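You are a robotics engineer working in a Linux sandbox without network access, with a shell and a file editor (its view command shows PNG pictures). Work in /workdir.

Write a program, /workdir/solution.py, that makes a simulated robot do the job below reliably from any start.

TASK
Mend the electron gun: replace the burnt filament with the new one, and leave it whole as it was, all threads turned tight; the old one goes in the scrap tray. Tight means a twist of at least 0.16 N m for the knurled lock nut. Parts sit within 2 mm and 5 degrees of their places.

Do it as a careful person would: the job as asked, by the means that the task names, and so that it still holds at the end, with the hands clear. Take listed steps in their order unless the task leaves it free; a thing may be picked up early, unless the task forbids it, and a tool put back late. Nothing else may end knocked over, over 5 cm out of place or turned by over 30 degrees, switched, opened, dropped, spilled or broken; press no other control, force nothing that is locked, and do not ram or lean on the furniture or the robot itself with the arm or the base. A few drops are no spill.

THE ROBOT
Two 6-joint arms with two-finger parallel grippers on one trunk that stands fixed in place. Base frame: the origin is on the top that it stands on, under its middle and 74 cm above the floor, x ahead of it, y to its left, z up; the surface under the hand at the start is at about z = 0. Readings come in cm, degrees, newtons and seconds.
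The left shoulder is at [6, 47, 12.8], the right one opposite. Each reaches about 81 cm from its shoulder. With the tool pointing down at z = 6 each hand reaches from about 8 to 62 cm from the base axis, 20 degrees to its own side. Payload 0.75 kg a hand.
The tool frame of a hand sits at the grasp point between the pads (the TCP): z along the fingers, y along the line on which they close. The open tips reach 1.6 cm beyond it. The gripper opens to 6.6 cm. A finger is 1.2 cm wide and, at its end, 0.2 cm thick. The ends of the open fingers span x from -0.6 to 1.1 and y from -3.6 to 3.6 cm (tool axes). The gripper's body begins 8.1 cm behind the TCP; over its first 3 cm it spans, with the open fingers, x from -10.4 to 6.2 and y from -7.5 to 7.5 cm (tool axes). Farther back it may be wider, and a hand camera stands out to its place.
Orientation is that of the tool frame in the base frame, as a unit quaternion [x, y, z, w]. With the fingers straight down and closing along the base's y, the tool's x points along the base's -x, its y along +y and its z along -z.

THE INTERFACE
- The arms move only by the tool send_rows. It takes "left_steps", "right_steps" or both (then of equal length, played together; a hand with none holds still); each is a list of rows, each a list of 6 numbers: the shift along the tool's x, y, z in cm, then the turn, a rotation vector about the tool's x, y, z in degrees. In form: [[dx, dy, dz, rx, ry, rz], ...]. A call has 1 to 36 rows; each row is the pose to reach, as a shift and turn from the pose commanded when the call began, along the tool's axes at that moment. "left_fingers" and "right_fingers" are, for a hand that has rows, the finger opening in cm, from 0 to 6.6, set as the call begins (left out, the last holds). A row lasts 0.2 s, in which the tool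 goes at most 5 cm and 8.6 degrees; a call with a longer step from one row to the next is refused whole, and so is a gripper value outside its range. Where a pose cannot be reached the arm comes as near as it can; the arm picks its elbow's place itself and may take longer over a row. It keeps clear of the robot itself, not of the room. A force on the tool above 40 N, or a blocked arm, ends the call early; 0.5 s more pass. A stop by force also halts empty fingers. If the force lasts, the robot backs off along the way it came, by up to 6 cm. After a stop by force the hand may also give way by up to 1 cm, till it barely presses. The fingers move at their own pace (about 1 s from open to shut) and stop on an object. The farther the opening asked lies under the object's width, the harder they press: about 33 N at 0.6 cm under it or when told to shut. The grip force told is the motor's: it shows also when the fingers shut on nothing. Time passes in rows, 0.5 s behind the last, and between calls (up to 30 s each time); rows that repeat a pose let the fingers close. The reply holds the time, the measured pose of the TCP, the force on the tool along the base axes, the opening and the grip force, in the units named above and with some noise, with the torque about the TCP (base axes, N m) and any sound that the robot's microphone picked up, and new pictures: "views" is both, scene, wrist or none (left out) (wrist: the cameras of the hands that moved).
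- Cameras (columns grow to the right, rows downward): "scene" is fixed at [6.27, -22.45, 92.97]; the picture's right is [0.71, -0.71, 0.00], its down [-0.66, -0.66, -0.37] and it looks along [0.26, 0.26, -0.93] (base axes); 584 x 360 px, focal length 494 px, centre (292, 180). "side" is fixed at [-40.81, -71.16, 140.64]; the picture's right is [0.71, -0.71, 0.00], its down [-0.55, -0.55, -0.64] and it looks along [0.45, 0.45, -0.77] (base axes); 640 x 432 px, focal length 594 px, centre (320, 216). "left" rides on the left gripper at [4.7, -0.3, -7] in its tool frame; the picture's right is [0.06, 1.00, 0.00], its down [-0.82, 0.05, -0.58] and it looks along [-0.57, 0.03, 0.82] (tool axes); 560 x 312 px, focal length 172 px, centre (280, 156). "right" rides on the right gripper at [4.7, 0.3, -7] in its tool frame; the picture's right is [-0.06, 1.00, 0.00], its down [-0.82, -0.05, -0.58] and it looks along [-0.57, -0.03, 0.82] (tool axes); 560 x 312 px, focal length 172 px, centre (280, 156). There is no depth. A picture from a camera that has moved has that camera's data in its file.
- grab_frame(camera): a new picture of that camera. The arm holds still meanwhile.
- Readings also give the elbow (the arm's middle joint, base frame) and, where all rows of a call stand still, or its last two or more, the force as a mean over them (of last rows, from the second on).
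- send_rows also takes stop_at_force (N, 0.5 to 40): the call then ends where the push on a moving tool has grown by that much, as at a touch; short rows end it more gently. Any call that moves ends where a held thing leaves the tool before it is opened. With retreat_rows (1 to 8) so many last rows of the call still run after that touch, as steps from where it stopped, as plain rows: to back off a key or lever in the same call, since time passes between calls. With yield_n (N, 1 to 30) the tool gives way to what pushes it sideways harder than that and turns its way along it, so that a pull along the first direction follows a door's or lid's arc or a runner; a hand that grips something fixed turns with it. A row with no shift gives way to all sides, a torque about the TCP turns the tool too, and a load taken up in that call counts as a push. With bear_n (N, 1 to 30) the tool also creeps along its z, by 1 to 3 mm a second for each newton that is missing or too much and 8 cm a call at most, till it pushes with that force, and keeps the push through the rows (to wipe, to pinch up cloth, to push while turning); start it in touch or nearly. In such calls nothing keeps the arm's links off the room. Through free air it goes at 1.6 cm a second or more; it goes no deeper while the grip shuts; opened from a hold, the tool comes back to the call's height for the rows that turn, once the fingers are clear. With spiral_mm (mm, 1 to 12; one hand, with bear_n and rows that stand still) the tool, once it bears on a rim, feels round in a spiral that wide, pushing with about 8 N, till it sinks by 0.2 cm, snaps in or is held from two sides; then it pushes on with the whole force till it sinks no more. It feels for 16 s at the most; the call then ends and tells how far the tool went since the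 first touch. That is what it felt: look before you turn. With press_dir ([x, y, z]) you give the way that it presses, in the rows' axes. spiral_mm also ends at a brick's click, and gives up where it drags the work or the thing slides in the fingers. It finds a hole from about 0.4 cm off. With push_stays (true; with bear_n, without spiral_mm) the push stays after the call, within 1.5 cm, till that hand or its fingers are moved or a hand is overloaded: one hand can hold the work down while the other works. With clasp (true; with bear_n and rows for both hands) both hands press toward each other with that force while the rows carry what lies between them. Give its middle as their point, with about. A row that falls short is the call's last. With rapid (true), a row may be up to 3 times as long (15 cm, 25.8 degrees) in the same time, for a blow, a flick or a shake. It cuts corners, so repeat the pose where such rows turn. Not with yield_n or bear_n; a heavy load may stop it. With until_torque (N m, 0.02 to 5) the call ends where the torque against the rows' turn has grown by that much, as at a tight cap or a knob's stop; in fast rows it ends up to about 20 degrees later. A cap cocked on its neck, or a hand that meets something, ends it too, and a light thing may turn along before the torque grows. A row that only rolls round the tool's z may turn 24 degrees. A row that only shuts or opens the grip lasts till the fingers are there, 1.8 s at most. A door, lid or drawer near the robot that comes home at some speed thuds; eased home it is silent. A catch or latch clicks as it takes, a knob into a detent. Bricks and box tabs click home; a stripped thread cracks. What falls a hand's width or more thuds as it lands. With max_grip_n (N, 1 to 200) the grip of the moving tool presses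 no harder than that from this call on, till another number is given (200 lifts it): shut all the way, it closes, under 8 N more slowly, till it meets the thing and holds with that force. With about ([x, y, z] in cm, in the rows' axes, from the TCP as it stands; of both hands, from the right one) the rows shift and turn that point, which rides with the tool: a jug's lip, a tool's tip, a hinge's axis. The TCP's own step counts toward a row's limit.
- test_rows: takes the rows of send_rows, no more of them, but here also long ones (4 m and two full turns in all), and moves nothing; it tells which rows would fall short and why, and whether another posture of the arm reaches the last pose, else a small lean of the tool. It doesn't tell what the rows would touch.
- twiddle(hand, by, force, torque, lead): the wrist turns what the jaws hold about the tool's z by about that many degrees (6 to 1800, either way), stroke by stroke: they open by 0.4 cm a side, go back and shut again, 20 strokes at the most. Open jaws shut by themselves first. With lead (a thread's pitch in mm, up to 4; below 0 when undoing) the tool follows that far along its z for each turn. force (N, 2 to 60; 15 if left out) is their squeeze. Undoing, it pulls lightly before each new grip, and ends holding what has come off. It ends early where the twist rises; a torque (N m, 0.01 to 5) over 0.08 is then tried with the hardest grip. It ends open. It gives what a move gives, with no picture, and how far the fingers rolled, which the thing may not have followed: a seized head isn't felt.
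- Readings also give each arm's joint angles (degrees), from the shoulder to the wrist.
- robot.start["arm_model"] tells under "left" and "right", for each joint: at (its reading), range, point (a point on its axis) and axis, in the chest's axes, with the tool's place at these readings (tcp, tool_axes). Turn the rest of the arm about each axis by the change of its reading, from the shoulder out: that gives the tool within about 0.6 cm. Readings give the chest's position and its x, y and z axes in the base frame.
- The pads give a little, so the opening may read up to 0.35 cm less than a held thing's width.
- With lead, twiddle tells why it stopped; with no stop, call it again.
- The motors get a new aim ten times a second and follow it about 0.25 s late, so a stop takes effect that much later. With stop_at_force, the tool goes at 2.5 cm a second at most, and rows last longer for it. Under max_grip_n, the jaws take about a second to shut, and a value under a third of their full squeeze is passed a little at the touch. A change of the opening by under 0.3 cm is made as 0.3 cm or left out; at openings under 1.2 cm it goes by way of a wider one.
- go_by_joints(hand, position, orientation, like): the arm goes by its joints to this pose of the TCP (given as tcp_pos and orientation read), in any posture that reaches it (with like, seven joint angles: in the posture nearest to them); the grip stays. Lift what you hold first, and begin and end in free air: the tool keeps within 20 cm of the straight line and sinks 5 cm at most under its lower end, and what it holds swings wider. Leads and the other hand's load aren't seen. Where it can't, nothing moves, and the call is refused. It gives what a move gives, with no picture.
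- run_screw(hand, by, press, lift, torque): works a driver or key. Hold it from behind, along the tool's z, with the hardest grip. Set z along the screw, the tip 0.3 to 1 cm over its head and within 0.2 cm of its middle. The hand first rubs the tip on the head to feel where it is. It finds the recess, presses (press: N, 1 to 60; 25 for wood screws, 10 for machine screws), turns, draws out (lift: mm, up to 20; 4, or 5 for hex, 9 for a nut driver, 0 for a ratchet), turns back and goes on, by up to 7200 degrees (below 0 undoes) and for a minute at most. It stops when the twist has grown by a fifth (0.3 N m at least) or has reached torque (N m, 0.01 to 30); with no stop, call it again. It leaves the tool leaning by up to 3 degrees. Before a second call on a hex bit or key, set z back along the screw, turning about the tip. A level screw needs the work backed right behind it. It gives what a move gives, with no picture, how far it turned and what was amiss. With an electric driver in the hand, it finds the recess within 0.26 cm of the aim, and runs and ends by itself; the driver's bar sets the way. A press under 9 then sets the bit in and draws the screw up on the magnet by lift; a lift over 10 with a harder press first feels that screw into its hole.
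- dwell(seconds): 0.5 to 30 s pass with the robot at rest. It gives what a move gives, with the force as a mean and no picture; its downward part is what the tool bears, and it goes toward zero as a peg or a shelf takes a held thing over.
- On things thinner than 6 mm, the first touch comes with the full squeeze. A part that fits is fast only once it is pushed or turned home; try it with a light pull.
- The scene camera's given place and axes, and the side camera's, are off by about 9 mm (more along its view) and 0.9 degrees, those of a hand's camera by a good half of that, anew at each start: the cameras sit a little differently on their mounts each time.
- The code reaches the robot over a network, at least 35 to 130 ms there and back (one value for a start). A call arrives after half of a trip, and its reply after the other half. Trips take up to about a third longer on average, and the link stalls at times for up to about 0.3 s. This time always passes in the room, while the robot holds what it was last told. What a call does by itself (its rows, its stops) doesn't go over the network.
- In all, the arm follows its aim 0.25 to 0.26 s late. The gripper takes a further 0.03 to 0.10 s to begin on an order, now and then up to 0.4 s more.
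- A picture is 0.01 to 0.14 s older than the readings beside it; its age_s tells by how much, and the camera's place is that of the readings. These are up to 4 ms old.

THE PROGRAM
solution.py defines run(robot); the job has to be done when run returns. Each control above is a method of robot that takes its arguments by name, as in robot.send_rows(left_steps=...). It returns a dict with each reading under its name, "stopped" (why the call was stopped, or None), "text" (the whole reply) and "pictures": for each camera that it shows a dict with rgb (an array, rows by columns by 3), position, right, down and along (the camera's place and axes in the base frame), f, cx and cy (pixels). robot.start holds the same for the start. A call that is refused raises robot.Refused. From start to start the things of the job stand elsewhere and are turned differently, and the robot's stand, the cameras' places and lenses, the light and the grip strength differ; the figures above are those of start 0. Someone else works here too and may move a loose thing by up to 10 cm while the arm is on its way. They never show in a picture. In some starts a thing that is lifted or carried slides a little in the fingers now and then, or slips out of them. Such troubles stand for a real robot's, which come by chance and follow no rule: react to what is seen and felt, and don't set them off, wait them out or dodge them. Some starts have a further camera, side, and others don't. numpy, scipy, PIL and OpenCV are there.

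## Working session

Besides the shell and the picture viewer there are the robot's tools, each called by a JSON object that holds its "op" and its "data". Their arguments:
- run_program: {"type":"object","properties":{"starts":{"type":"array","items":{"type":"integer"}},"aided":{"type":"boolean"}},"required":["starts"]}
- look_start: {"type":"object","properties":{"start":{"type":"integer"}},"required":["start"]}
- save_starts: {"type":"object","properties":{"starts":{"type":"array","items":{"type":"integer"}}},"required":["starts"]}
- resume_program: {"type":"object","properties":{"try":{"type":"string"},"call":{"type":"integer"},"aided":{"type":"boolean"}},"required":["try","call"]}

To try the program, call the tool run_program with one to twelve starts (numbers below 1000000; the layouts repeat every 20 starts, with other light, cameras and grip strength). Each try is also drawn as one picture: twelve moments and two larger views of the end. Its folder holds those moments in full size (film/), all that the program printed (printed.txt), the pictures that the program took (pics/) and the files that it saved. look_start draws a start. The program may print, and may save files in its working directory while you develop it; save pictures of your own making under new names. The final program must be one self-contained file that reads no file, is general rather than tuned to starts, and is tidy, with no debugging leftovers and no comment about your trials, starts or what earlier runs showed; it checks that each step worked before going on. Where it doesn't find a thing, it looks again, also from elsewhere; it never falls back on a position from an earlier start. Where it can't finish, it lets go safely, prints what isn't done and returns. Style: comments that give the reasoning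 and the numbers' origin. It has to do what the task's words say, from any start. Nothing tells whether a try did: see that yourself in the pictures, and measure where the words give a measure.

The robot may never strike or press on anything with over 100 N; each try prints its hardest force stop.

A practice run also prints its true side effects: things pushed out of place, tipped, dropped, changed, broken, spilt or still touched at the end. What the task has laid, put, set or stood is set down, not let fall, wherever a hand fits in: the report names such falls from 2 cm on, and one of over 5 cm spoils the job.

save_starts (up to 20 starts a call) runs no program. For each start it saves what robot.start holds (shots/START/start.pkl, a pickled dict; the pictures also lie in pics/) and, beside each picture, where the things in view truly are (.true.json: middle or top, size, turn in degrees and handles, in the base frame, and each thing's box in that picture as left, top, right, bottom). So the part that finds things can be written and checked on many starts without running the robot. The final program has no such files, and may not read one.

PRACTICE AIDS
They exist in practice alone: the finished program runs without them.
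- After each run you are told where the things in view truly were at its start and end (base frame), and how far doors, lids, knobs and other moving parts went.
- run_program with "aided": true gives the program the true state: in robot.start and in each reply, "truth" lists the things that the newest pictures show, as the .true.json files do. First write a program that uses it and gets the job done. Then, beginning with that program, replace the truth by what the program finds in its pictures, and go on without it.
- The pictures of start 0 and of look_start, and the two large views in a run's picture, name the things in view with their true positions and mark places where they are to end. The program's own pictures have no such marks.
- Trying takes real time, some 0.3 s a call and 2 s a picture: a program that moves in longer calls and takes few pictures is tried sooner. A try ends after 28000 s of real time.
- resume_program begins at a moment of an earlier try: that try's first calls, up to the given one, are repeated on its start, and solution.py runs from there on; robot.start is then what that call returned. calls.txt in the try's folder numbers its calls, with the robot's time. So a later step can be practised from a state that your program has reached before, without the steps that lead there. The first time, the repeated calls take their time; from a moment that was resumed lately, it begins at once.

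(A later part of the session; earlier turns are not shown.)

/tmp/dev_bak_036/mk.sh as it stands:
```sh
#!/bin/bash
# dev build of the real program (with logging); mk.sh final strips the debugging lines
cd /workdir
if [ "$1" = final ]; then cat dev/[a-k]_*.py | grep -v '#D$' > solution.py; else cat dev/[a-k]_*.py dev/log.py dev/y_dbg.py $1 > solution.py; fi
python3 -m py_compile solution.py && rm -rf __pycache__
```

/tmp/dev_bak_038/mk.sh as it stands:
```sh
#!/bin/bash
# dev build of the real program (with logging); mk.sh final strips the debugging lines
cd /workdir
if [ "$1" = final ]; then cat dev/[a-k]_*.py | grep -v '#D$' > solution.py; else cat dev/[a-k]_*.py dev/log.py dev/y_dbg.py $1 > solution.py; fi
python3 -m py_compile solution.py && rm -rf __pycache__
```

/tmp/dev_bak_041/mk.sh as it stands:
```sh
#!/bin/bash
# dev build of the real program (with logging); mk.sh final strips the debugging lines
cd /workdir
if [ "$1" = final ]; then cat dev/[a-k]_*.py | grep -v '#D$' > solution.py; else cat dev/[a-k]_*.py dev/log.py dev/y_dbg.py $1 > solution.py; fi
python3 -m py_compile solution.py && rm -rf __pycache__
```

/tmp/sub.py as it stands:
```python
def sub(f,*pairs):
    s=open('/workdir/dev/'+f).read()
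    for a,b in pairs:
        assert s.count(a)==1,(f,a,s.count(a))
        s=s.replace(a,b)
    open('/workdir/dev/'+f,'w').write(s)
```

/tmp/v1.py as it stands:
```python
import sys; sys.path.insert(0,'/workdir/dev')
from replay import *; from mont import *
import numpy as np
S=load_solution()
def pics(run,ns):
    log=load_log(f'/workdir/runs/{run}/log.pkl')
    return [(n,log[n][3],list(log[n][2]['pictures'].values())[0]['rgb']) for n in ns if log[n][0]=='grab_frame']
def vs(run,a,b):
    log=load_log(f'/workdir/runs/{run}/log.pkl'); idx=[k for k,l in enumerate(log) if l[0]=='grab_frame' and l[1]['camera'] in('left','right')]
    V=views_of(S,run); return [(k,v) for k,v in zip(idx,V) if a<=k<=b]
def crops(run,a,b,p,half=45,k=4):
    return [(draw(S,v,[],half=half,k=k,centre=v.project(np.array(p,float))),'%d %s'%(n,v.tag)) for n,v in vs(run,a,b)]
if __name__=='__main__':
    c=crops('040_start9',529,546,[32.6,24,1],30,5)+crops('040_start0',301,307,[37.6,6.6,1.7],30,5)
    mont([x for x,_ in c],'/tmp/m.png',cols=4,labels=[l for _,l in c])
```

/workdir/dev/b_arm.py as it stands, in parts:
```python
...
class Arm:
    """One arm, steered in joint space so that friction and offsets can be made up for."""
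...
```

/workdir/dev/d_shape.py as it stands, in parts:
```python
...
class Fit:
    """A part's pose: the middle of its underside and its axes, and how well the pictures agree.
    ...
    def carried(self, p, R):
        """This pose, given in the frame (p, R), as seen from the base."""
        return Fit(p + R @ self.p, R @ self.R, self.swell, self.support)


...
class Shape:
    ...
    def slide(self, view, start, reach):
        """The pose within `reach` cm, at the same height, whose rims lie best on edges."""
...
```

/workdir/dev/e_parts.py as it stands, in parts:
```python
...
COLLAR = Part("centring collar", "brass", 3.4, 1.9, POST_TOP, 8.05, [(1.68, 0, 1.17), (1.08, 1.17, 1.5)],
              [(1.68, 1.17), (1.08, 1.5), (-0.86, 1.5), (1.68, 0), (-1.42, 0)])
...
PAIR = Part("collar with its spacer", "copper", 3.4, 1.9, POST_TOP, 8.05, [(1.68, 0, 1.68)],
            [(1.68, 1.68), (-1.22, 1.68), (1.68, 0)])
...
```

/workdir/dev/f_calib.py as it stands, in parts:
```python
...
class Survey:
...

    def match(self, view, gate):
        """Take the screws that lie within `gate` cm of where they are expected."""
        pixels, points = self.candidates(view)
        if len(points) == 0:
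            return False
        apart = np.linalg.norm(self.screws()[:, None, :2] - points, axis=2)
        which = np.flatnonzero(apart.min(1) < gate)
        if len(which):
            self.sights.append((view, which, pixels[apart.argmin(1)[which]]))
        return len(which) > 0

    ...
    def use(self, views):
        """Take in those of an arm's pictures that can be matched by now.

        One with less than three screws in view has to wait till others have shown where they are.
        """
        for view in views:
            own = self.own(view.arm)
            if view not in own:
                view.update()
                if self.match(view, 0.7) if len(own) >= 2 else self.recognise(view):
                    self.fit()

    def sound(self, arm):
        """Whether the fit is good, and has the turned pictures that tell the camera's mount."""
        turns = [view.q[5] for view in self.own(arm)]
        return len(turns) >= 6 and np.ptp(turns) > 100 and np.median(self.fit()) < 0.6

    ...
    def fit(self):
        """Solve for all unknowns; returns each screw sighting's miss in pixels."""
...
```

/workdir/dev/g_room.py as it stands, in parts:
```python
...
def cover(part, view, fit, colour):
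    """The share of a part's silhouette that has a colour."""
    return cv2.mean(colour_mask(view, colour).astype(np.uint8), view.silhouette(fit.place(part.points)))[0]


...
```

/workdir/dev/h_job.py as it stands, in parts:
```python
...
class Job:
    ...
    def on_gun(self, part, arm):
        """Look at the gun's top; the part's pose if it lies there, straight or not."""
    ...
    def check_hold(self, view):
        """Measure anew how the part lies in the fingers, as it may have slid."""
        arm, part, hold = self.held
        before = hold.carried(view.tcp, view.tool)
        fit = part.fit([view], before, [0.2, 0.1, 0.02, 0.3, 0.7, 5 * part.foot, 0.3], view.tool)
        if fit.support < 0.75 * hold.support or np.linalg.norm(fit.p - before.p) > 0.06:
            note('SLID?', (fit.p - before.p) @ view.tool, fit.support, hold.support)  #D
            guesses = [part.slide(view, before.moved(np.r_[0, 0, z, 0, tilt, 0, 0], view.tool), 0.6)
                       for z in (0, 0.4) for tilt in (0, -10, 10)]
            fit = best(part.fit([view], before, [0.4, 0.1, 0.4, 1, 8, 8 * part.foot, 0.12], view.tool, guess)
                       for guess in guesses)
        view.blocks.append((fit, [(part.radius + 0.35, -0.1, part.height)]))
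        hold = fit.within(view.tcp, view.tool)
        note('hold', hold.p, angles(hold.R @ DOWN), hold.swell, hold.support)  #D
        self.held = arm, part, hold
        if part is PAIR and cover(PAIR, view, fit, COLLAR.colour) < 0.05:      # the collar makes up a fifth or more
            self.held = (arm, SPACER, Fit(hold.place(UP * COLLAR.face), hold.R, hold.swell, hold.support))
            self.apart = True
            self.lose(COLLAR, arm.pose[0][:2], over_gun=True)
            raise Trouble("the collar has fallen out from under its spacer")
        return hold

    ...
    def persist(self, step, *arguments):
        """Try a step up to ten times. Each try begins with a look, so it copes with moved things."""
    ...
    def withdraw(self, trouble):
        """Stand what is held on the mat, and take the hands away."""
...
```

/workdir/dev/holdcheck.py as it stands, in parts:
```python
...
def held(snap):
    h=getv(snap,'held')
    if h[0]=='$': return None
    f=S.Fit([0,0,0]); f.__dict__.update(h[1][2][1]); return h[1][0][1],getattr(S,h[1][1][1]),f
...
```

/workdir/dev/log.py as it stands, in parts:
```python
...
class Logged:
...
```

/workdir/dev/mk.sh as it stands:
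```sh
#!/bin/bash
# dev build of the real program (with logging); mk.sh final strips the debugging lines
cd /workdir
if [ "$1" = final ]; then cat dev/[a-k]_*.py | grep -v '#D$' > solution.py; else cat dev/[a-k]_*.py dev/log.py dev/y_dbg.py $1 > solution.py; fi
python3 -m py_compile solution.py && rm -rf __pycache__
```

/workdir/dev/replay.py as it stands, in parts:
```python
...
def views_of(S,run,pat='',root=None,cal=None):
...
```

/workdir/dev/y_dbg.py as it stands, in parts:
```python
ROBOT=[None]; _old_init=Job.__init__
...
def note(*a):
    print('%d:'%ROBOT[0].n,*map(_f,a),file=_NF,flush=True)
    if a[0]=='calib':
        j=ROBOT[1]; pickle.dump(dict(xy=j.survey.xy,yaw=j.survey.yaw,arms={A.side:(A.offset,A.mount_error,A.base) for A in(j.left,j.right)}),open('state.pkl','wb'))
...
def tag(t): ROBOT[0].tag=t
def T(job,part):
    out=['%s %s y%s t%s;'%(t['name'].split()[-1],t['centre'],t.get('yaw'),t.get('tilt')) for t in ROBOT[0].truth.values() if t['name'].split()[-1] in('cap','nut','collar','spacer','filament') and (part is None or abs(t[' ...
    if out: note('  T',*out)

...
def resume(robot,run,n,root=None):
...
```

```bash
cd /workdir; cat > /tmp/p1.py <<'E'
import sys,re; sys.path.insert(0,'/tmp')
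from sub import sub
sub('f_calib.py',('self.match(view, 0.7) if','self.match(view) if'),
('''    def match(self, view, gate):
        """Take the screws that lie within `gate` cm of where they are expected."""''','''    def match(self, view):
        """Take the screws that lie near where they are expected; the mount alone may put them 1 cm off."""'''),
('apart.min(1) < gate','apart.min(1) < 1.5'))
E
python3 /tmp/p1.py; dev/mk.sh; V=1 timeout 100 python3 /tmp/k3.py 042_start30;  timeout 450 python3 /tmp/k3.py $(ls /tmp/cal | sed 's/.pkl//' | grep -v 042_start30) | sed 's/np.True_/T/g'
```

```text
042_start30 [(12, 12, np.True_), (11, 11, np.True_)] R [-0.56 -0.82  0.48] [-0.42 -0.43  0.44] L [ 0.02 -0.05  0.54] [ 0.04 -0.12  0.59] 10s
[ 1.46  0.04 -0.3  -3.59 -0.01  0.41] [-0.56 -0.82  0.48  0.42 -0.13  0.1 ] [-0.1   0.05 -0.25]
0 True [7.59 0.02 0.02 0.01]
0 True [10.41  0.02  0.   10.4 ]
61 True [7.59 0.02 7.62 0.02]
125 True [5.9  7.58 0.02 3.55]
-84 True [10.41  0.02  0.01 10.41]
1 True [7.61 0.   0.03 0.01]
0 True [10.4   0.01  0.03 10.41]
0 True [7.6  0.02 7.58 0.01]
-1 True [7.6  8.63 3.77 0.  ]
0 True [7.6  0.01 7.59 0.02]
0 True [7.61 0.01 0.01 0.01]
038_start1 [(12, 12, T), (12, 12, T)] R [0.03 0.33 0.1 ] [0.03 0.34 0.14] L [-1.04  0.09  0.2 ] [-1.01  0.07  0.22] 9s
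038_start13 [(12, 12, T), (12, 12, T)] R [-0.18  0.07  0.04] [-0.14  0.02  0.08] L [-0.4   0.75  0.85] [-0.37  0.7   0.92] 10s
038_start15 [(12, 12, T), (12, 12, T)] R [-0.31  0.53  0.49] [-0.31  0.53  0.5 ] L [0.37 0.6  0.05] [0.38 0.6  0.07] 9s
038_start17 [(12, 12, T), (12, 12, T)] R [0.16 0.34 0.49] [0.16 0.35 0.53] L [-0.7  -0.22  0.03] [-0.69 -0.24  0.06] 9s
038_start18 [(12, 12, T), (12, 12, T)] R [-0.18 -0.56  0.72] [-0.27 -0.07  0.76] L [ 0.46 -0.36 -0.27] [ 0.47 -0.36 -0.26] 9s
038_start19 [(12, 12, T), (12, 12, T)] R [0.57 0.17 0.13] [0.56 0.17 0.1 ] L [ 0.03  0.01 -0.5 ] [ 0.01 -0.   -0.49] 9s
038_start3 [(12, 12, T), (12, 12, T)] R [-0.23 -0.11  0.11] [-0.24 -0.1   0.13] L [ 0.15  0.33 -0.26] [ 0.16  0.31 -0.22] 10s
038_start4 [(12, 12, T), (12, 12, T)] R [ 0.45 -0.26 -0.45] [ 0.44 -0.27 -0.47] L [-0.5   0.13  0.11] [-0.51  0.11  0.15] 9s
038_start5 [(12, 12, T), (9, 9, T)] R [-0.06 -0.29  0.06] [-0.09 -0.26  0.03] L [-0.27 -0.56  0.75] [-0.27 -0.56  0.77] 8s
038_start7 [(12, 12, T), (12, 12, T)] R [-0.16 -0.68  0.67] [-0.15 -0.67  0.69] L [-0.47  0.02  0.81] [-0.45 -0.    0.82] 9s
038_start8 [(12, 12, T), (11, 11, T)] R [0.07 0.64 0.04] [0.06 0.64 0.04] L [-1.16  0.16  0.56] [-1.14  0.15  0.58] 8s
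038_start9 [(12, 12, T), (12, 12, T)] R [-0.67  0.18  0.52] [-0.66  0.16  0.55] L [-0.31 -0.79  0.52] [-0.3  -0.79  0.55] 9s
042_start1 [(12, 12, T), (12, 12, T)] R [0.02 0.35 0.16] [0.02 0.35 0.15] L [-1.06  0.08  0.16] [-1.03  0.06  0.21] 9s
042_start13 [(12, 12, T), (12, 12, T)] R [-0.16  0.08  0.05] [-0.11  0.08  0.07] L [-0.36  0.75  0.86] [-0.34  0.73  0.92] 9s
042_start17 [(12, 12, T), (12, 12, T)] R [0.17 0.33 0.44] [0.17 0.33 0.48] L [-0.69 -0.21  0.03] [-0.68 -0.23  0.06] 9s
042_start20 [(12, 12, T), (12, 12, T)] R [ 0.45  0.23 -0.32] [ 0.45  0.23 -0.27] L [-0.41  0.09  0.56] [-0.42  0.06  0.59] 9s
042_start22 [(12, 12, T), (12, 12, T)] R [-0.19  0.08 -0.28] [-0.18  0.08 -0.23] L [-0.1 -0.1  0.7] [-0.09 -0.11  0.7 ] 10s
042_start26 [(12, 12, T), (12, 12, T)] R [ 0.08 -0.2  -0.05] [ 0.09 -0.2  -0.02] L [ 0.35 -0.18 -0.02] [ 0.35 -0.2   0.  ] 9s
042_start29 [(12, 12, T), (12, 12, T)] R [0.19 0.2  0.02] [0.19 0.2  0.02] L [-0.22 -0.19  0.63] [-0.22 -0.19  0.64] 9s
042_start31 [(12, 12, T), (12, 12, T)] R [-0.21 -0.29  0.38] [-0.23 -0.28  0.36] L [0.29 0.19 0.  ] [0.29 0.19 0.02] 9s
042_start32 [(12, 12, T), (12, 12, T)] R [-0.15  0.07 -0.14] [-0.14  0.06 -0.13] L [ 0.58 -0.17 -0.29] [ 0.57 -0.2  -0.34] 9s
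042_start34 [(12, 12, T), (12, 12, T)] R [ 0.11 -0.23 -0.14] [ 0.11 -0.2  -0.1 ] L [1.03 0.63 0.04] [1.03 0.63 0.04] 9s
042_start36 [(12, 12, T), (11, 11, T)] R [ 1.01 -0.18 -0.64] [ 1.   -0.19 -0.71] L [-0.68  0.22  0.36] [-0.65  0.22  0.38] 8s
```

```bash
cd /workdir; cat > /tmp/k4.py <<'E'
import os; os.environ['OMP_NUM_THREADS']=os.environ['OPENBLAS_NUM_THREADS']='1'
import sys; sys.path.insert(0,'/tmp')
from v1 import *
for run in sys.argv[1:]:
    out=[]
    for v in views_of(S,run,'^(sight|down|park|shut) collar with')[:8]:
        if v.width>4: continue
        b=S.Fit([0,0,1.9],S.DOWN).carried(v.tcp,v.tool); fit=S.PAIR.fit([v],b,[0.4,0.4,0.2,1,5,0,0.2],v.tool,S.PAIR.slide(v,b,0.6))
        out.append('%s %.2f/%.2f/w%.2f'%(v.tag[:2],S.cover(S.PAIR,v,fit,'brass'),S.cover(S.PAIR,v,fit,'copper'),v.width))
    print(run,*out,flush=True)
E
for r in $(ls runs | grep -E '^042_' | grep -v start30) 038_start15 038_start5 038_start7 038_start8 038_start9 038_start18; do timeout 60 python3 /tmp/k4.py $r; done
```

```text
042_start1 sh 0.27/0.70/w3.31 do 0.20/0.62/w3.31 sh 0.22/0.63/w3.33 si 0.29/0.70/w3.33
042_start13 sh 0.32/0.72/w3.32 do 0.30/0.65/w3.32 sh 0.31/0.65/w3.34 si 0.31/0.73/w3.34
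042_start17 sh 0.30/0.69/w3.34 do 0.28/0.64/w3.34 sh 0.22/0.62/w3.32 si 0.37/0.75/w3.32
042_start20 sh 0.29/0.71/w3.31 do 0.18/0.59/w3.31 sh 0.18/0.56/w3.33 si 0.34/0.74/w3.33
042_start22 sh 0.26/0.64/w3.33 do 0.18/0.54/w3.33 sh 0.18/0.53/w3.33 si 0.26/0.65/w3.33
042_start26 sh 0.29/0.71/w3.31 do 0.26/0.65/w3.31 sh 0.27/0.67/w3.35 si 0.32/0.77/w3.35
042_start29 sh 0.26/0.67/w3.33 do 0.16/0.55/w3.33 sh 0.16/0.52/w3.31 si 0.25/0.59/w3.31
042_start31 sh 0.24/0.65/w3.33 do 0.15/0.53/w3.33 sh 0.17/0.55/w3.33 si 0.26/0.65/w3.33
042_start32 sh 0.25/0.65/w3.32 do 0.13/0.52/w3.32 sh 0.16/0.58/w3.34 si 0.26/0.67/w3.34
042_start34 sh 0.28/0.69/w3.31 do 0.19/0.61/w3.31 sh 0.17/0.59/w3.35 si 0.30/0.74/w3.35
042_start36 sh 0.31/0.72/w3.29 do 0.26/0.63/w3.29 sh 0.21/0.62/w3.25 si 0.03/0.44/w3.08
038_start15
038_start5
038_start7
038_start8
038_start9
038_start18
```

```bash
cd /workdir; cat > /tmp/p1.py <<'E'
import sys,re; sys.path.insert(0,'/tmp')
from sub import sub
sub('h_job.py',
('''        if part is PAIR and cover(PAIR, view, fit, COLLAR.colour) < 0.05:      # the collar makes up a fifth or more
''','''        # The collar makes up over an eighth of what shows; without it, the pads sink in a little more.
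        if part is PAIR and cover(PAIR, view, fit, COLLAR.colour) < (0.12 if arm.width < arm.gripped - 0.08 else 0.05):
'''))
E
python3 /tmp/p1.py; cat > /tmp/r1.py <<'E'
def run(robot):
    robot=Logged(robot); job=resume(robot,'042_start36',RN); note('resumed',job.held and job.held[1].name,job.sound and job.sound.name)
    for step,*a in [(job.mount,PAIR)]:
        try: job.persist(step,*a)
        except Trouble as t: job.withdraw(t); print('stopped',t); return
    tag('end'); job.on_gun(PAIR,job.right); T(job,None); print('done',robot.n)
E
(echo RN=387; cat /tmp/r1.py) > /tmp/b.py; dev/mk.sh /tmp/b.py; sed -n 386,392p runs/042_start36/calls.txt | cut -c1-150
```

```text
386 713.7 s send_rows
387 715.5 s send_rows
388 718.4 s send_rows
389 720.4 s send_rows
390 720.5 s grab_frame
391 722.7 s send_rows
392 726.5 s send_rows
```

{"op": "resume_program", "data": {"try": "042_start36", "call": 387, "aided": true}}

```text
start 36: the program ran to its end; ended at 1149 s after 260 calls; force stops 0; side effects: none; picture: runs/043_start36/film.png
truly, at the start (base frame, cm): new filament middle [36.1, 9.7, 1.5], turned -144.0 degrees; dust cap middle [23.0, 4.5, 9.3], turned -90.0 degrees; knurled lock nut middle [23.0, 4.5, 7.3], turned -90.0 degrees; scrap top [37.7, 23.7, 0.4], turned -86.0 degrees; leaflet middle [54.1, -2.7, 13.3], turned -90.0 degrees; filament holder middle [23.5, 24.4, 0.8], turned -121.0 degrees; scrap tray middle [37.7, 23.7, 1.3], turned -86.0 degrees
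truly, at the end (base frame, cm): new filament middle [23.0, 4.5, 7.9], turned -93.0 degrees; centring collar middle [23.0, 4.4, 8.0], turned 172.0 degrees; copper spacer middle [23.0, 4.4, 8.7], turned -70.0 degrees; grid cap middle [17.1, -8.6, 1.2], turned -88.0 degrees; dust cap middle [17.2, -18.8, 1.1], turned -90.0 degrees; knurled lock nut middle [25.8, -18.8, 0.9], turned -107.0 degrees; burnt filament middle [38.3, 23.4, 1.9], turned -89.0 degrees; scrap top [37.7, 23.7, 0.4], turned -86.0 degrees; filament holder middle [23.5, 24.4, 0.8], turned -121.0 degrees; scrap tray middle [37.7, 23.7, 1.3], turned -86.0 degrees; leaflet middle [54.1, -2.7, 13.3], turned -90.0 degrees
Hitch: the collar has fallen out from under its spacer.
done 647
```

```bash
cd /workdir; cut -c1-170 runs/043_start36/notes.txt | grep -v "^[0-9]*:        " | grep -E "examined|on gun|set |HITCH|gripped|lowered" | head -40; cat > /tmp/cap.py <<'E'
class Enough(Exception): pass
_send=Arm.send
def send(s,*a,**k):
    if ROBOT[0].n>CAP: raise Enough
    return _send(s,*a,**k)
Arm.send=send
_run=run
def run(robot):
    try: _run(robot)
    except Enough: print('CUT OFF by the test cap')
E
(echo 'SEED=7;MAXD=2;PD=0.13;PITCHES=[0];CAP=1500'; cat /tmp/e12.py /tmp/cap.py) > /tmp/b.py; diff /tmp/e12.py dev/t_drop.txt; dev/mk.sh /tmp/b.py
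```

```text
390: HITCH the collar has fallen out from under its spacer
409: set copper spacer 0.00 True [0.20 -0.08 0.15] 1.12/0.14/2.7 0.71/-0.12/1.9 0.67/-0.01/2.6 0.63/0.11/1.8 0.36/-0.02/2.4 0.26/0.04/2.0 0.15/0.07/3.0 0.15/0.22/6.4 0.15
418: on gun? centring collar [0.32 0.18 0.06] 0.00 0.01 0.15 False [(0, 0.15), (0, 0.15), (8, 0.18)]
422: on gun? centring collar [0.23 -0.02 0.42] 0.00 0.01 0.12 False [(0, 0.12), (0, 0.11), (9, 0.14)]
431: examined centring collar [27.00 4.36] [(0, 0.31, -18), 0] None
440: examined centring collar [23.44 -7.20] [(0, 0.58, 74), 3] p [23.74 -7.58  1.46] t176 y-0 s0.89 e169
447: gripped centring collar miss [0.01 0.05 0.10] w 3.25 in hand [0.29 -0.02 0.66] [-166.59 15.11 -58.10] 0.36 0.85
469: set centring collar 91.67 True [0.50 0.29 -0.14] 1.27/0.28/2.2 1.16/0.33/2.1 1.00/0.32/2.0 0.82/0.29/1.8 0.64/0.26/0.3 0.54/0.31/1.8 0.23/0.15/1.7 0.19/0.26/1.6 0.01
478: examined centring collar [11.68 -12.95] [(0, 0.28, -52), (0, 0.28, -52), 3] p [ 11.07 -12.05   1.61] t91 y90 s0.76 e159
486: gripped centring collar miss [-0.01 -0.07 0.01] w 3.18 in hand [0.57 -0.02 1.00] [-69.25 69.40 -69.64] -1.08 0.73
505: set centring collar 42.13 True [0.48 -0.42 -0.16] 1.07/0.21/1.8 0.91/0.20/1.8 0.68/0.12/1.0 0.62/0.20/2.0 0.50/0.24/3.1 0.25/0.14/1.5 0.24/0.27/2.5 -0.06/0.12/1.4 -0
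514: examined centring collar [11.65 -13.67] [(0, 0.86, 193), 2] p [ 11.38 -13.76  -0.06] t2 y-53 s0.87 e197
523: gripped centring collar miss [-0.09 0.10 -0.02] w 3.29 in hand [-0.12 -0.00 1.74] [-0.27 -0.62 52.62] -0.17 0.91
539: set centring collar 0.00 True [0.00 -0.02 -0.01] 0.81/0.12/0.8 0.60/0.06/0.9 0.56/0.18/1.7 0.29/0.05/0.6 0.16/0.07/0.9 0.02/0.08/1.0 -0.01/0.21/4.4 -0.01/0.36/7.6 -0
551: on gun? new filament [-0.02 -0.02 0.01] 0.00 89.19 0.75 True [(0, 0.75), (0, 0.75), (2, 0.8)]
558: examined centring collar [11.16 -13.26] [(0, 0.87, 196), 2] p [ 11.27 -13.31  -0.08] t0 y-0 s0.87 e196
566: gripped centring collar miss [-0.09 0.13 -0.05] w 3.25 in hand [-0.10 -0.00 1.77] [0.31 -0.85 -0.06] -0.16 0.90
594: lowered centring collar off [0.00 0.00] miss [-0.02 -0.02] 2 True [-0.06 0.03 0.09] yaw -0
602: on gun? centring collar [-0.06 -0.06 0.03] 0.00 -0.13 0.87 True [(0, 0.87), (0, 0.86), (2, 0.87)]
609: examined copper spacer [29.35 -11.81] [(0, 0.88, 160), 3] p [ 29.33 -11.59   0.05] t0 y0 s0.88 e159
616: gripped copper spacer miss [-0.02 0.03 0.07] w 3.22 in hand [-0.06 0.00 1.73] [0.37 -1.34 -0.19] 0.23 0.92
635: lowered copper spacer off [0.00 0.00] miss [0.03 0.01] 1 True [0.02 0.00 -0.10] yaw 0
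643: on gun? copper spacer [-0.04 -0.08 -0.01] 0.00 0.01 0.84 True [(0, 0.84), (0, 0.83), (3, 0.87)]
647: on gun? collar with its spacer [-0.03 -0.08 0.01] 0.00 0.02 0.90 True [(0, 0.9), (0, 0.89), (1, 0.88)]
```

{"op": "run_program", "data": {"starts": [44,45,47,48,50,55,58,59], "aided": true}}

```text
start 44: the program ran to its end; ended at 1829 s after 976 calls; force stops 0; side effects: none; picture: runs/044_start44/film.png
truly, at the start (base frame, cm): new filament middle [26.8, 3.9, 1.5], turned 146.0 degrees; dust cap middle [18.0, -0.5, 9.3], turned -90.0 degrees; knurled lock nut middle [18.0, -0.5, 7.3], turned -90.0 degrees; scrap top [36.4, 17.1, 0.4], turned -108.0 degrees; leaflet middle [46.3, -14.1, 13.3], turned -82.0 degrees; scrap tray middle [36.4, 17.1, 1.3], turned -108.0 degrees; filament holder middle [21.2, 16.7, 0.8], turned -91.0 degrees; leaflet middle [72.6, 9.5, 13.3], turned 90.0 degrees
truly, at the end (base frame, cm): new filament middle [18.0, -0.5, 7.9], turned 89.0 degrees; centring collar middle [18.0, -0.5, 8.0], turned 178.0 degrees; copper spacer middle [18.0, -0.5, 8.7], turned 107.0 degrees; grid cap middle [18.1, -0.5, 8.5], turned -95.0 degrees; dust cap middle [18.1, -0.5, 9.3], turned -98.0 degrees; knurled lock nut middle [18.0, -0.5, 7.3], turned -124.0 degrees; burnt filament middle [36.3, 16.6, 1.9], turned -90.0 degrees; scrap top [36.4, 17.1, 0.4], turned -108.0 degrees; filament holder middle [21.2, 16.7, 0.8], turned -91.0 degrees; scrap tray middle [36.4, 17.1, 1.3], turned -108.0 degrees; leaflet middle [46.3, -14.1, 13.3], turned -82.0 degrees; curing box door middle [40.7, 73.9, 25.2], turned to 0.0 degrees (shut 0.0, open 110.0); curing box middle [30.1, 77.0, 24.5], turned 90.0 degrees
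truly, parts that move: curing box door turns from 0 (shut) to 110 (open) degrees: 0 at the start, 0 to 0 on the way, 0 at the end
Hitch: test drop.
Hitch: test drop.
Hitch: the collar with its spacer was not found.
Hitch: the part left the right hand.
Hitch: the dust cap sits off the middle.
Hitch: the dust cap sits off the middle.
The gun is mended.

start 45: the program ran to its end; ended at 1766 s after 894 calls; force stops 0; side effects: none; picture: runs/044_start45/film.png
truly, at the start (base frame, cm): new filament middle [17.3, -5.2, 1.5], turned -43.0 degrees; dust cap middle [23.0, 4.5, 9.3], turned -90.0 degrees; knurled lock nut middle [23.0, 4.5, 7.3], turned -90.0 degrees; scrap top [12.8, 21.0, 0.4], turned -95.0 degrees; leaflet middle [45.4, 12.3, 13.3], turned -72.0 degrees; filament holder middle [24.5, 21.1, 0.8], turned -102.0 degrees; scrap tray middle [12.8, 21.0, 1.3], turned -95.0 degrees
truly, at the end (base frame, cm): new filament middle [23.0, 4.5, 7.9], turned 90.0 degrees; grid cap middle [23.0, 4.4, 8.5], turned -76.0 degrees; dust cap middle [23.0, 4.5, 9.3], turned -52.0 degrees; knurled lock nut middle [23.0, 4.5, 7.3], turned 97.0 degrees; burnt filament middle [13.6, 21.0, 1.9], turned -90.0 degrees; scrap top [12.8, 21.0, 0.4], turned -95.0 degrees; filament holder middle [24.5, 21.1, 0.8], turned -102.0 degrees; scrap tray middle [12.8, 21.0, 1.3], turned -95.0 degrees; leaflet middle [45.4, 12.3, 13.3], turned -72.0 degrees
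Hitch: test drop.
Hitch: test drop.
The gun is mended.

start 47: the program ran to its end; ended at 1387 s after 704 calls; force stops 0; side effects: none; picture: runs/044_start47/film.png
truly, at the start (base frame, cm): new filament middle [20.4, 8.1, 1.5], turned -45.0 degrees; dust cap middle [23.0, -0.5, 9.3], turned -90.0 degrees; knurled lock nut middle [23.0, -0.5, 7.3], turned -90.0 degrees; scrap top [36.0, 12.2, 0.4], turned -84.0 degrees; scrap tray middle [36.0, 12.2, 1.3], turned -84.0 degrees; filament holder middle [23.3, 16.6, 0.8], turned -122.0 degrees; leaflet middle [54.2, 4.1, 13.3], turned -87.0 degrees
truly, at the end (base frame, cm): new filament middle [23.0, -0.5, 7.9], turned -91.0 degrees; centring collar middle [23.0, -0.5, 8.0], turned -91.0 degrees; copper spacer middle [23.0, -0.5, 8.7], turned -91.0 degrees; dust cap middle [23.0, -0.6, 9.3], turned -113.0 degrees; knurled lock nut middle [23.0, -0.5, 7.3], turned -122.0 degrees; burnt filament middle [36.2, 12.0, 1.9], turned -138.0 degrees; scrap top [36.0, 12.2, 0.4], turned -84.0 degrees; filament holder middle [23.3, 16.6, 0.8], turned -122.0 degrees; scrap tray middle [36.0, 12.2, 1.3], turned -84.0 degrees
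Hitch: test drop.
The gun is mended.

start 48: the program ran to its end; ended at 1388 s after 719 calls; force stops 0; side effects: none; picture: runs/044_start48/film.png
truly, at the start (base frame, cm): new filament middle [25.3, -5.2, 1.5], turned -163.0 degrees; dust cap middle [23.0, 4.5, 9.3], turned -90.0 degrees; knurled lock nut middle [23.0, 4.5, 7.3], turned -90.0 degrees; scrap top [33.5, 21.1, 0.4], turned 88.0 degrees; scrap tray middle [33.5, 21.1, 1.3], turned 88.0 degrees; leaflet middle [52.4, 2.5, 13.3], turned -91.0 degrees; filament holder middle [15.2, 13.4, 0.8], turned -105.0 degrees
truly, at the end (base frame, cm): new filament middle [23.0, 4.5, 7.9], turned -89.0 degrees; dust cap middle [22.9, 4.5, 9.3], turned -91.0 degrees; knurled lock nut middle [23.0, 4.5, 7.3], turned -106.0 degrees; burnt filament middle [33.5, 20.9, 1.9], turned -89.0 degrees; scrap top [33.6, 21.1, 0.4], turned 88.0 degrees; scrap tray middle [33.6, 21.1, 1.3], turned 88.0 degrees; filament holder middle [15.2, 13.4, 0.8], turned -105.0 degrees
Hitch: the part left the right hand.
Hitch: test drop.
The gun is mended.

start 50: the program ran to its end; ended at 796 s after 429 calls; force stops 0; side effects: eg scrap is still touched; picture: runs/044_start50/film.png
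truly, at the start (base frame, cm): new filament middle [20.3, -0.1, 2.5], turned 96.0 degrees; dust cap middle [23.0, 4.5, 9.3], turned -90.0 degrees; knurled lock nut middle [23.0, 4.5, 7.3], turned -90.0 degrees; scrap top [32.2, 20.9, 0.4], turned -125.0 degrees; scrap tray middle [32.2, 20.9, 1.3], turned -125.0 degrees; filament holder middle [19.3, 22.8, 0.8], turned -88.0 degrees; leaflet middle [55.1, 10.7, 13.3], turned -86.0 degrees
truly, at the end (base frame, cm): new filament middle [20.3, -0.1, 2.5], turned 96.0 degrees; centring collar middle [24.2, -7.5, 1.0], turned 72.0 degrees; copper spacer middle [24.2, -7.5, 0.3], turned 79.0 degrees; grid cap middle [17.1, -8.3, 1.2], turned -87.0 degrees; dust cap middle [17.1, -18.7, 1.1], turned -90.0 degrees; knurled lock nut middle [25.7, -18.9, 0.9], turned -117.0 degrees; burnt filament middle [23.0, 4.5, 7.9], turned -90.0 degrees; scrap top [22.3, 42.1, 23.1], turned -1.0 degrees; scrap tray middle [22.3, 42.1, 24.0], turned -1.0 degrees; filament holder middle [19.3, 22.8, 0.8], turned -88.0 degrees
Hitch: test drop.
Hitch: the collar with its spacer was not found.
Hitch: something is in the way of the left hand.
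Hitch: the copper spacer is no longer where it was.
Hitch: there is no free place for the copper spacer.
Hitch: there is no free place for the copper spacer.
Hitch: there is no free place for the copper spacer.
Hitch: there is no free place for the copper spacer.
Hitch: there is no free place for the copper spacer.
Hitch: there is no free place for the copper spacer.
Hitch: there is no free place for the copper spacer.
Stopped, as there is no free place for the copper spacer. Not done: take off the collar with its spacer; put the burnt filament in the scrap tray; fit the new filament; fit the collar with its spacer; fit the grid cap; fit the lock nut; fit the dust cap.

start 55: the program ran to its end; ended at 1538 s after 778 calls; force stops 0; side effects: eg ring on the floor; picture: runs/044_start55/film.png
truly, at the start (base frame, cm): new filament middle [16.0, 13.2, 1.5], turned -139.0 degrees; dust cap middle [23.0, -0.5, 9.3], turned -90.0 degrees; knurled lock nut middle [23.0, -0.5, 7.3], turned -90.0 degrees; scrap top [34.8, 15.2, 0.4], turned -96.0 degrees; scrap tray middle [34.8, 15.2, 1.3], turned -96.0 degrees; filament holder middle [25.2, 12.6, 0.8], turned -95.0 degrees; leaflet middle [53.7, 10.4, 13.3], turned -94.0 degrees
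truly, at the end (base frame, cm): new filament middle [23.0, -0.5, 7.9], turned -90.0 degrees; grid cap middle [22.9, -0.4, 8.5], turned -90.0 degrees; dust cap middle [17.4, -24.0, 1.1], turned -90.0 degrees; knurled lock nut middle [-112.8, -61.8, -73.1], turned -51.0 degrees; burnt filament middle [34.7, 14.9, 1.7], turned -80.0 degrees; scrap top [34.8, 15.2, 0.4], turned -96.0 degrees; filament holder middle [25.2, 12.6, 0.8], turned -95.0 degrees; scrap tray middle [34.8, 15.2, 1.3], turned -96.0 degrees; curing box door middle [45.7, 73.9, 25.2], turned to 0.0 degrees (shut 0.0, open 110.0); curing box middle [35.1, 77.0, 24.5], turned 90.0 degrees
truly, parts that move: curing box door turns from 0 (shut) to 110 (open) degrees: 0 at the start, 0 to 0 on the way, 0 at the end
Hitch: test drop.
Hitch: test drop.
Hitch: the lock nut is no longer where it was.
Hitch: the lock nut is no longer where it was.
Hitch: the lock nut is no longer where it was.
Hitch: the lock nut was not found.
Hitch: the lock nut was not found.
Hitch: the left arm cannot reach [37.6 12.   7.7].
Hitch: the lock nut is no longer where it was.
Hitch: the lock nut was not found.
Hitch: the lock nut is no longer where it was.
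Stopped, as the lock nut is no longer where it was. Not done: fit the lock nut; fit the dust cap.

start 58: the program ran to its end; ended at 766 s after 403 calls; force stops 0; side effects: eg collar is still touched; picture: runs/044_start58/film.png
truly, at the start (base frame, cm): new filament middle [19.6, 4.4, 2.5], turned 124.0 degrees; dust cap middle [18.0, -0.5, 9.3], turned -90.0 degrees; knurled lock nut middle [18.0, -0.5, 7.3], turned -90.0 degrees; scrap top [20.2, 20.1, 0.4], turned -92.0 degrees; leaflet middle [48.5, -7.5, 13.3], turned -87.0 degrees; filament holder middle [30.9, 3.1, 0.8], turned -97.0 degrees; scrap tray middle [20.2, 20.1, 1.3], turned -92.0 degrees; leaflet middle [72.6, 9.5, 13.3], turned 90.0 degrees
truly, at the end (base frame, cm): new filament middle [19.6, 4.4, 2.5], turned 124.0 degrees; centring collar middle [22.0, -37.9, 24.1], turned -82.0 degrees; copper spacer middle [19.6, -15.0, 0.3], turned -4.0 degrees; grid cap middle [12.4, -13.5, 1.2], turned -87.0 degrees; dust cap middle [12.1, -23.8, 1.1], turned -91.0 degrees; knurled lock nut middle [21.1, -23.7, 0.9], turned -119.0 degrees; burnt filament middle [18.0, -0.5, 7.9], turned -90.0 degrees; scrap top [20.2, 20.1, 0.4], turned -92.0 degrees; scrap tray middle [20.2, 20.1, 1.3], turned -92.0 degrees; curing box door middle [40.7, 73.9, 25.2], turned to 0.0 degrees (shut 0.0, open 110.0); curing box middle [30.1, 77.0, 24.5], turned 90.0 degrees; leaflet middle [48.5, -7.5, 13.3], turned -87.0 degrees; filament holder middle [30.9, 3.1, 0.8], turned -97.0 degrees
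truly, parts that move: curing box door turns from 0 (shut) to 110 (open) degrees: 0 at the start, 0 to 0 on the way, 0 at the end
Hitch: the part left the right hand.
Hitch: the collar with its spacer was not found.
Hitch: the right arm cannot reach [  5.5 -18.    5.9].
Hitch: the right arm cannot reach [  5.5 -18.    5.9].
Hitch: the right arm cannot reach [  5.5 -18.    5.9].
Hitch: the right arm cannot reach [  5.5 -18.    5.9].
Hitch: the right arm cannot reach [  5.5 -18.    5.9].
Hitch: the right arm cannot reach [  5.5 -18.    5.9].
Hitch: the right arm cannot reach [  5.5 -18.    5.9].
Hitch: the right arm cannot reach [  5.5 -18.    5.9].
Hitch: the right arm cannot reach [  5.5 -18.    5.9].
Stopped, as the right arm cannot reach [  5.5 -18.    5.9]. Not done: take off the collar with its spacer; put the burnt filament in the scrap tray; fit the new filament; fit the collar with its spacer; fit the grid cap; fit the lock nut; fit the dust cap.

start 59: the program ran to its end; ended at 707 s after 374 calls; force stops 2, the hardest at 49 N; side effects: none; picture: runs/044_start59/film.png
truly, at the start (base frame, cm): new filament middle [22.1, 5.1, 2.5], turned -36.0 degrees; dust cap middle [18.0, -0.5, 9.3], turned -90.0 degrees; knurled lock nut middle [18.0, -0.5, 7.3], turned -90.0 degrees; scrap top [32.8, 19.6, 0.4], turned -84.0 degrees; leaflet middle [47.9, -12.3, 13.3], turned -81.0 degrees; scrap tray middle [32.8, 19.6, 1.3], turned -84.0 degrees; filament holder middle [17.7, 13.3, 0.8], turned -80.0 degrees
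truly, at the end (base frame, cm): new filament middle [22.1, 5.1, 2.5], turned -36.0 degrees; centring collar middle [17.9, -0.5, 8.0], turned -91.0 degrees; copper spacer middle [17.9, -0.6, 8.7], turned -91.0 degrees; grid cap middle [11.1, -15.7, 1.2], turned -81.0 degrees; dust cap middle [12.4, -23.8, 1.1], turned -90.0 degrees; knurled lock nut middle [20.9, -23.7, 0.9], turned -116.0 degrees; burnt filament middle [18.0, -0.5, 7.9], turned -90.0 degrees; scrap top [32.8, 19.6, 0.4], turned -84.0 degrees; scrap tray middle [32.8, 19.6, 1.3], turned -84.0 degrees; filament holder middle [17.7, 13.3, 0.8], turned -80.0 degrees; leaflet middle [47.9, -12.3, 13.3], turned -81.0 degrees; curing box door middle [40.7, 73.9, 25.2], turned to 0.0 degrees (shut 0.0, open 110.0); curing box middle [30.1, 77.0, 24.5], turned 90.0 degrees
truly, parts that move: curing box door turns from 0 (shut) to 110 (open) degrees: 0 at the start, 0 to 0 on the way, 0 at the end
Hitch: test drop.
Hitch: test drop.
Hitch: something is in the way of the right hand.
Hitch: the grid cap is no longer where it was.
Hitch: something is in the way of the right hand.
Hitch: something is in the way of the right hand.
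Hitch: the right arm was stopped: stopped in row 1 (right hand): the force on the tool passed its limit at 49 N (the readings are from after the stop); the commanded pose is now the measured one.
Hitch: the right arm was stopped: stopped in row 12 (right hand): the force on the tool passed its limit at 47 N (the readings are from after the stop); the commanded pose is now the measured one.
Hitch: the grid cap is no longer where it was.
Hitch: the grid cap is no longer where it was.
Hitch: something is in the way of the right hand.
Stopped, as something is in the way of the right hand. Not done: take off the grid cap; take off the collar with its spacer; put the burnt filament in the scrap tray; fit the new filament; fit the collar with its spacer; fit the grid cap; fit the lock nut; fit the dust cap.
```

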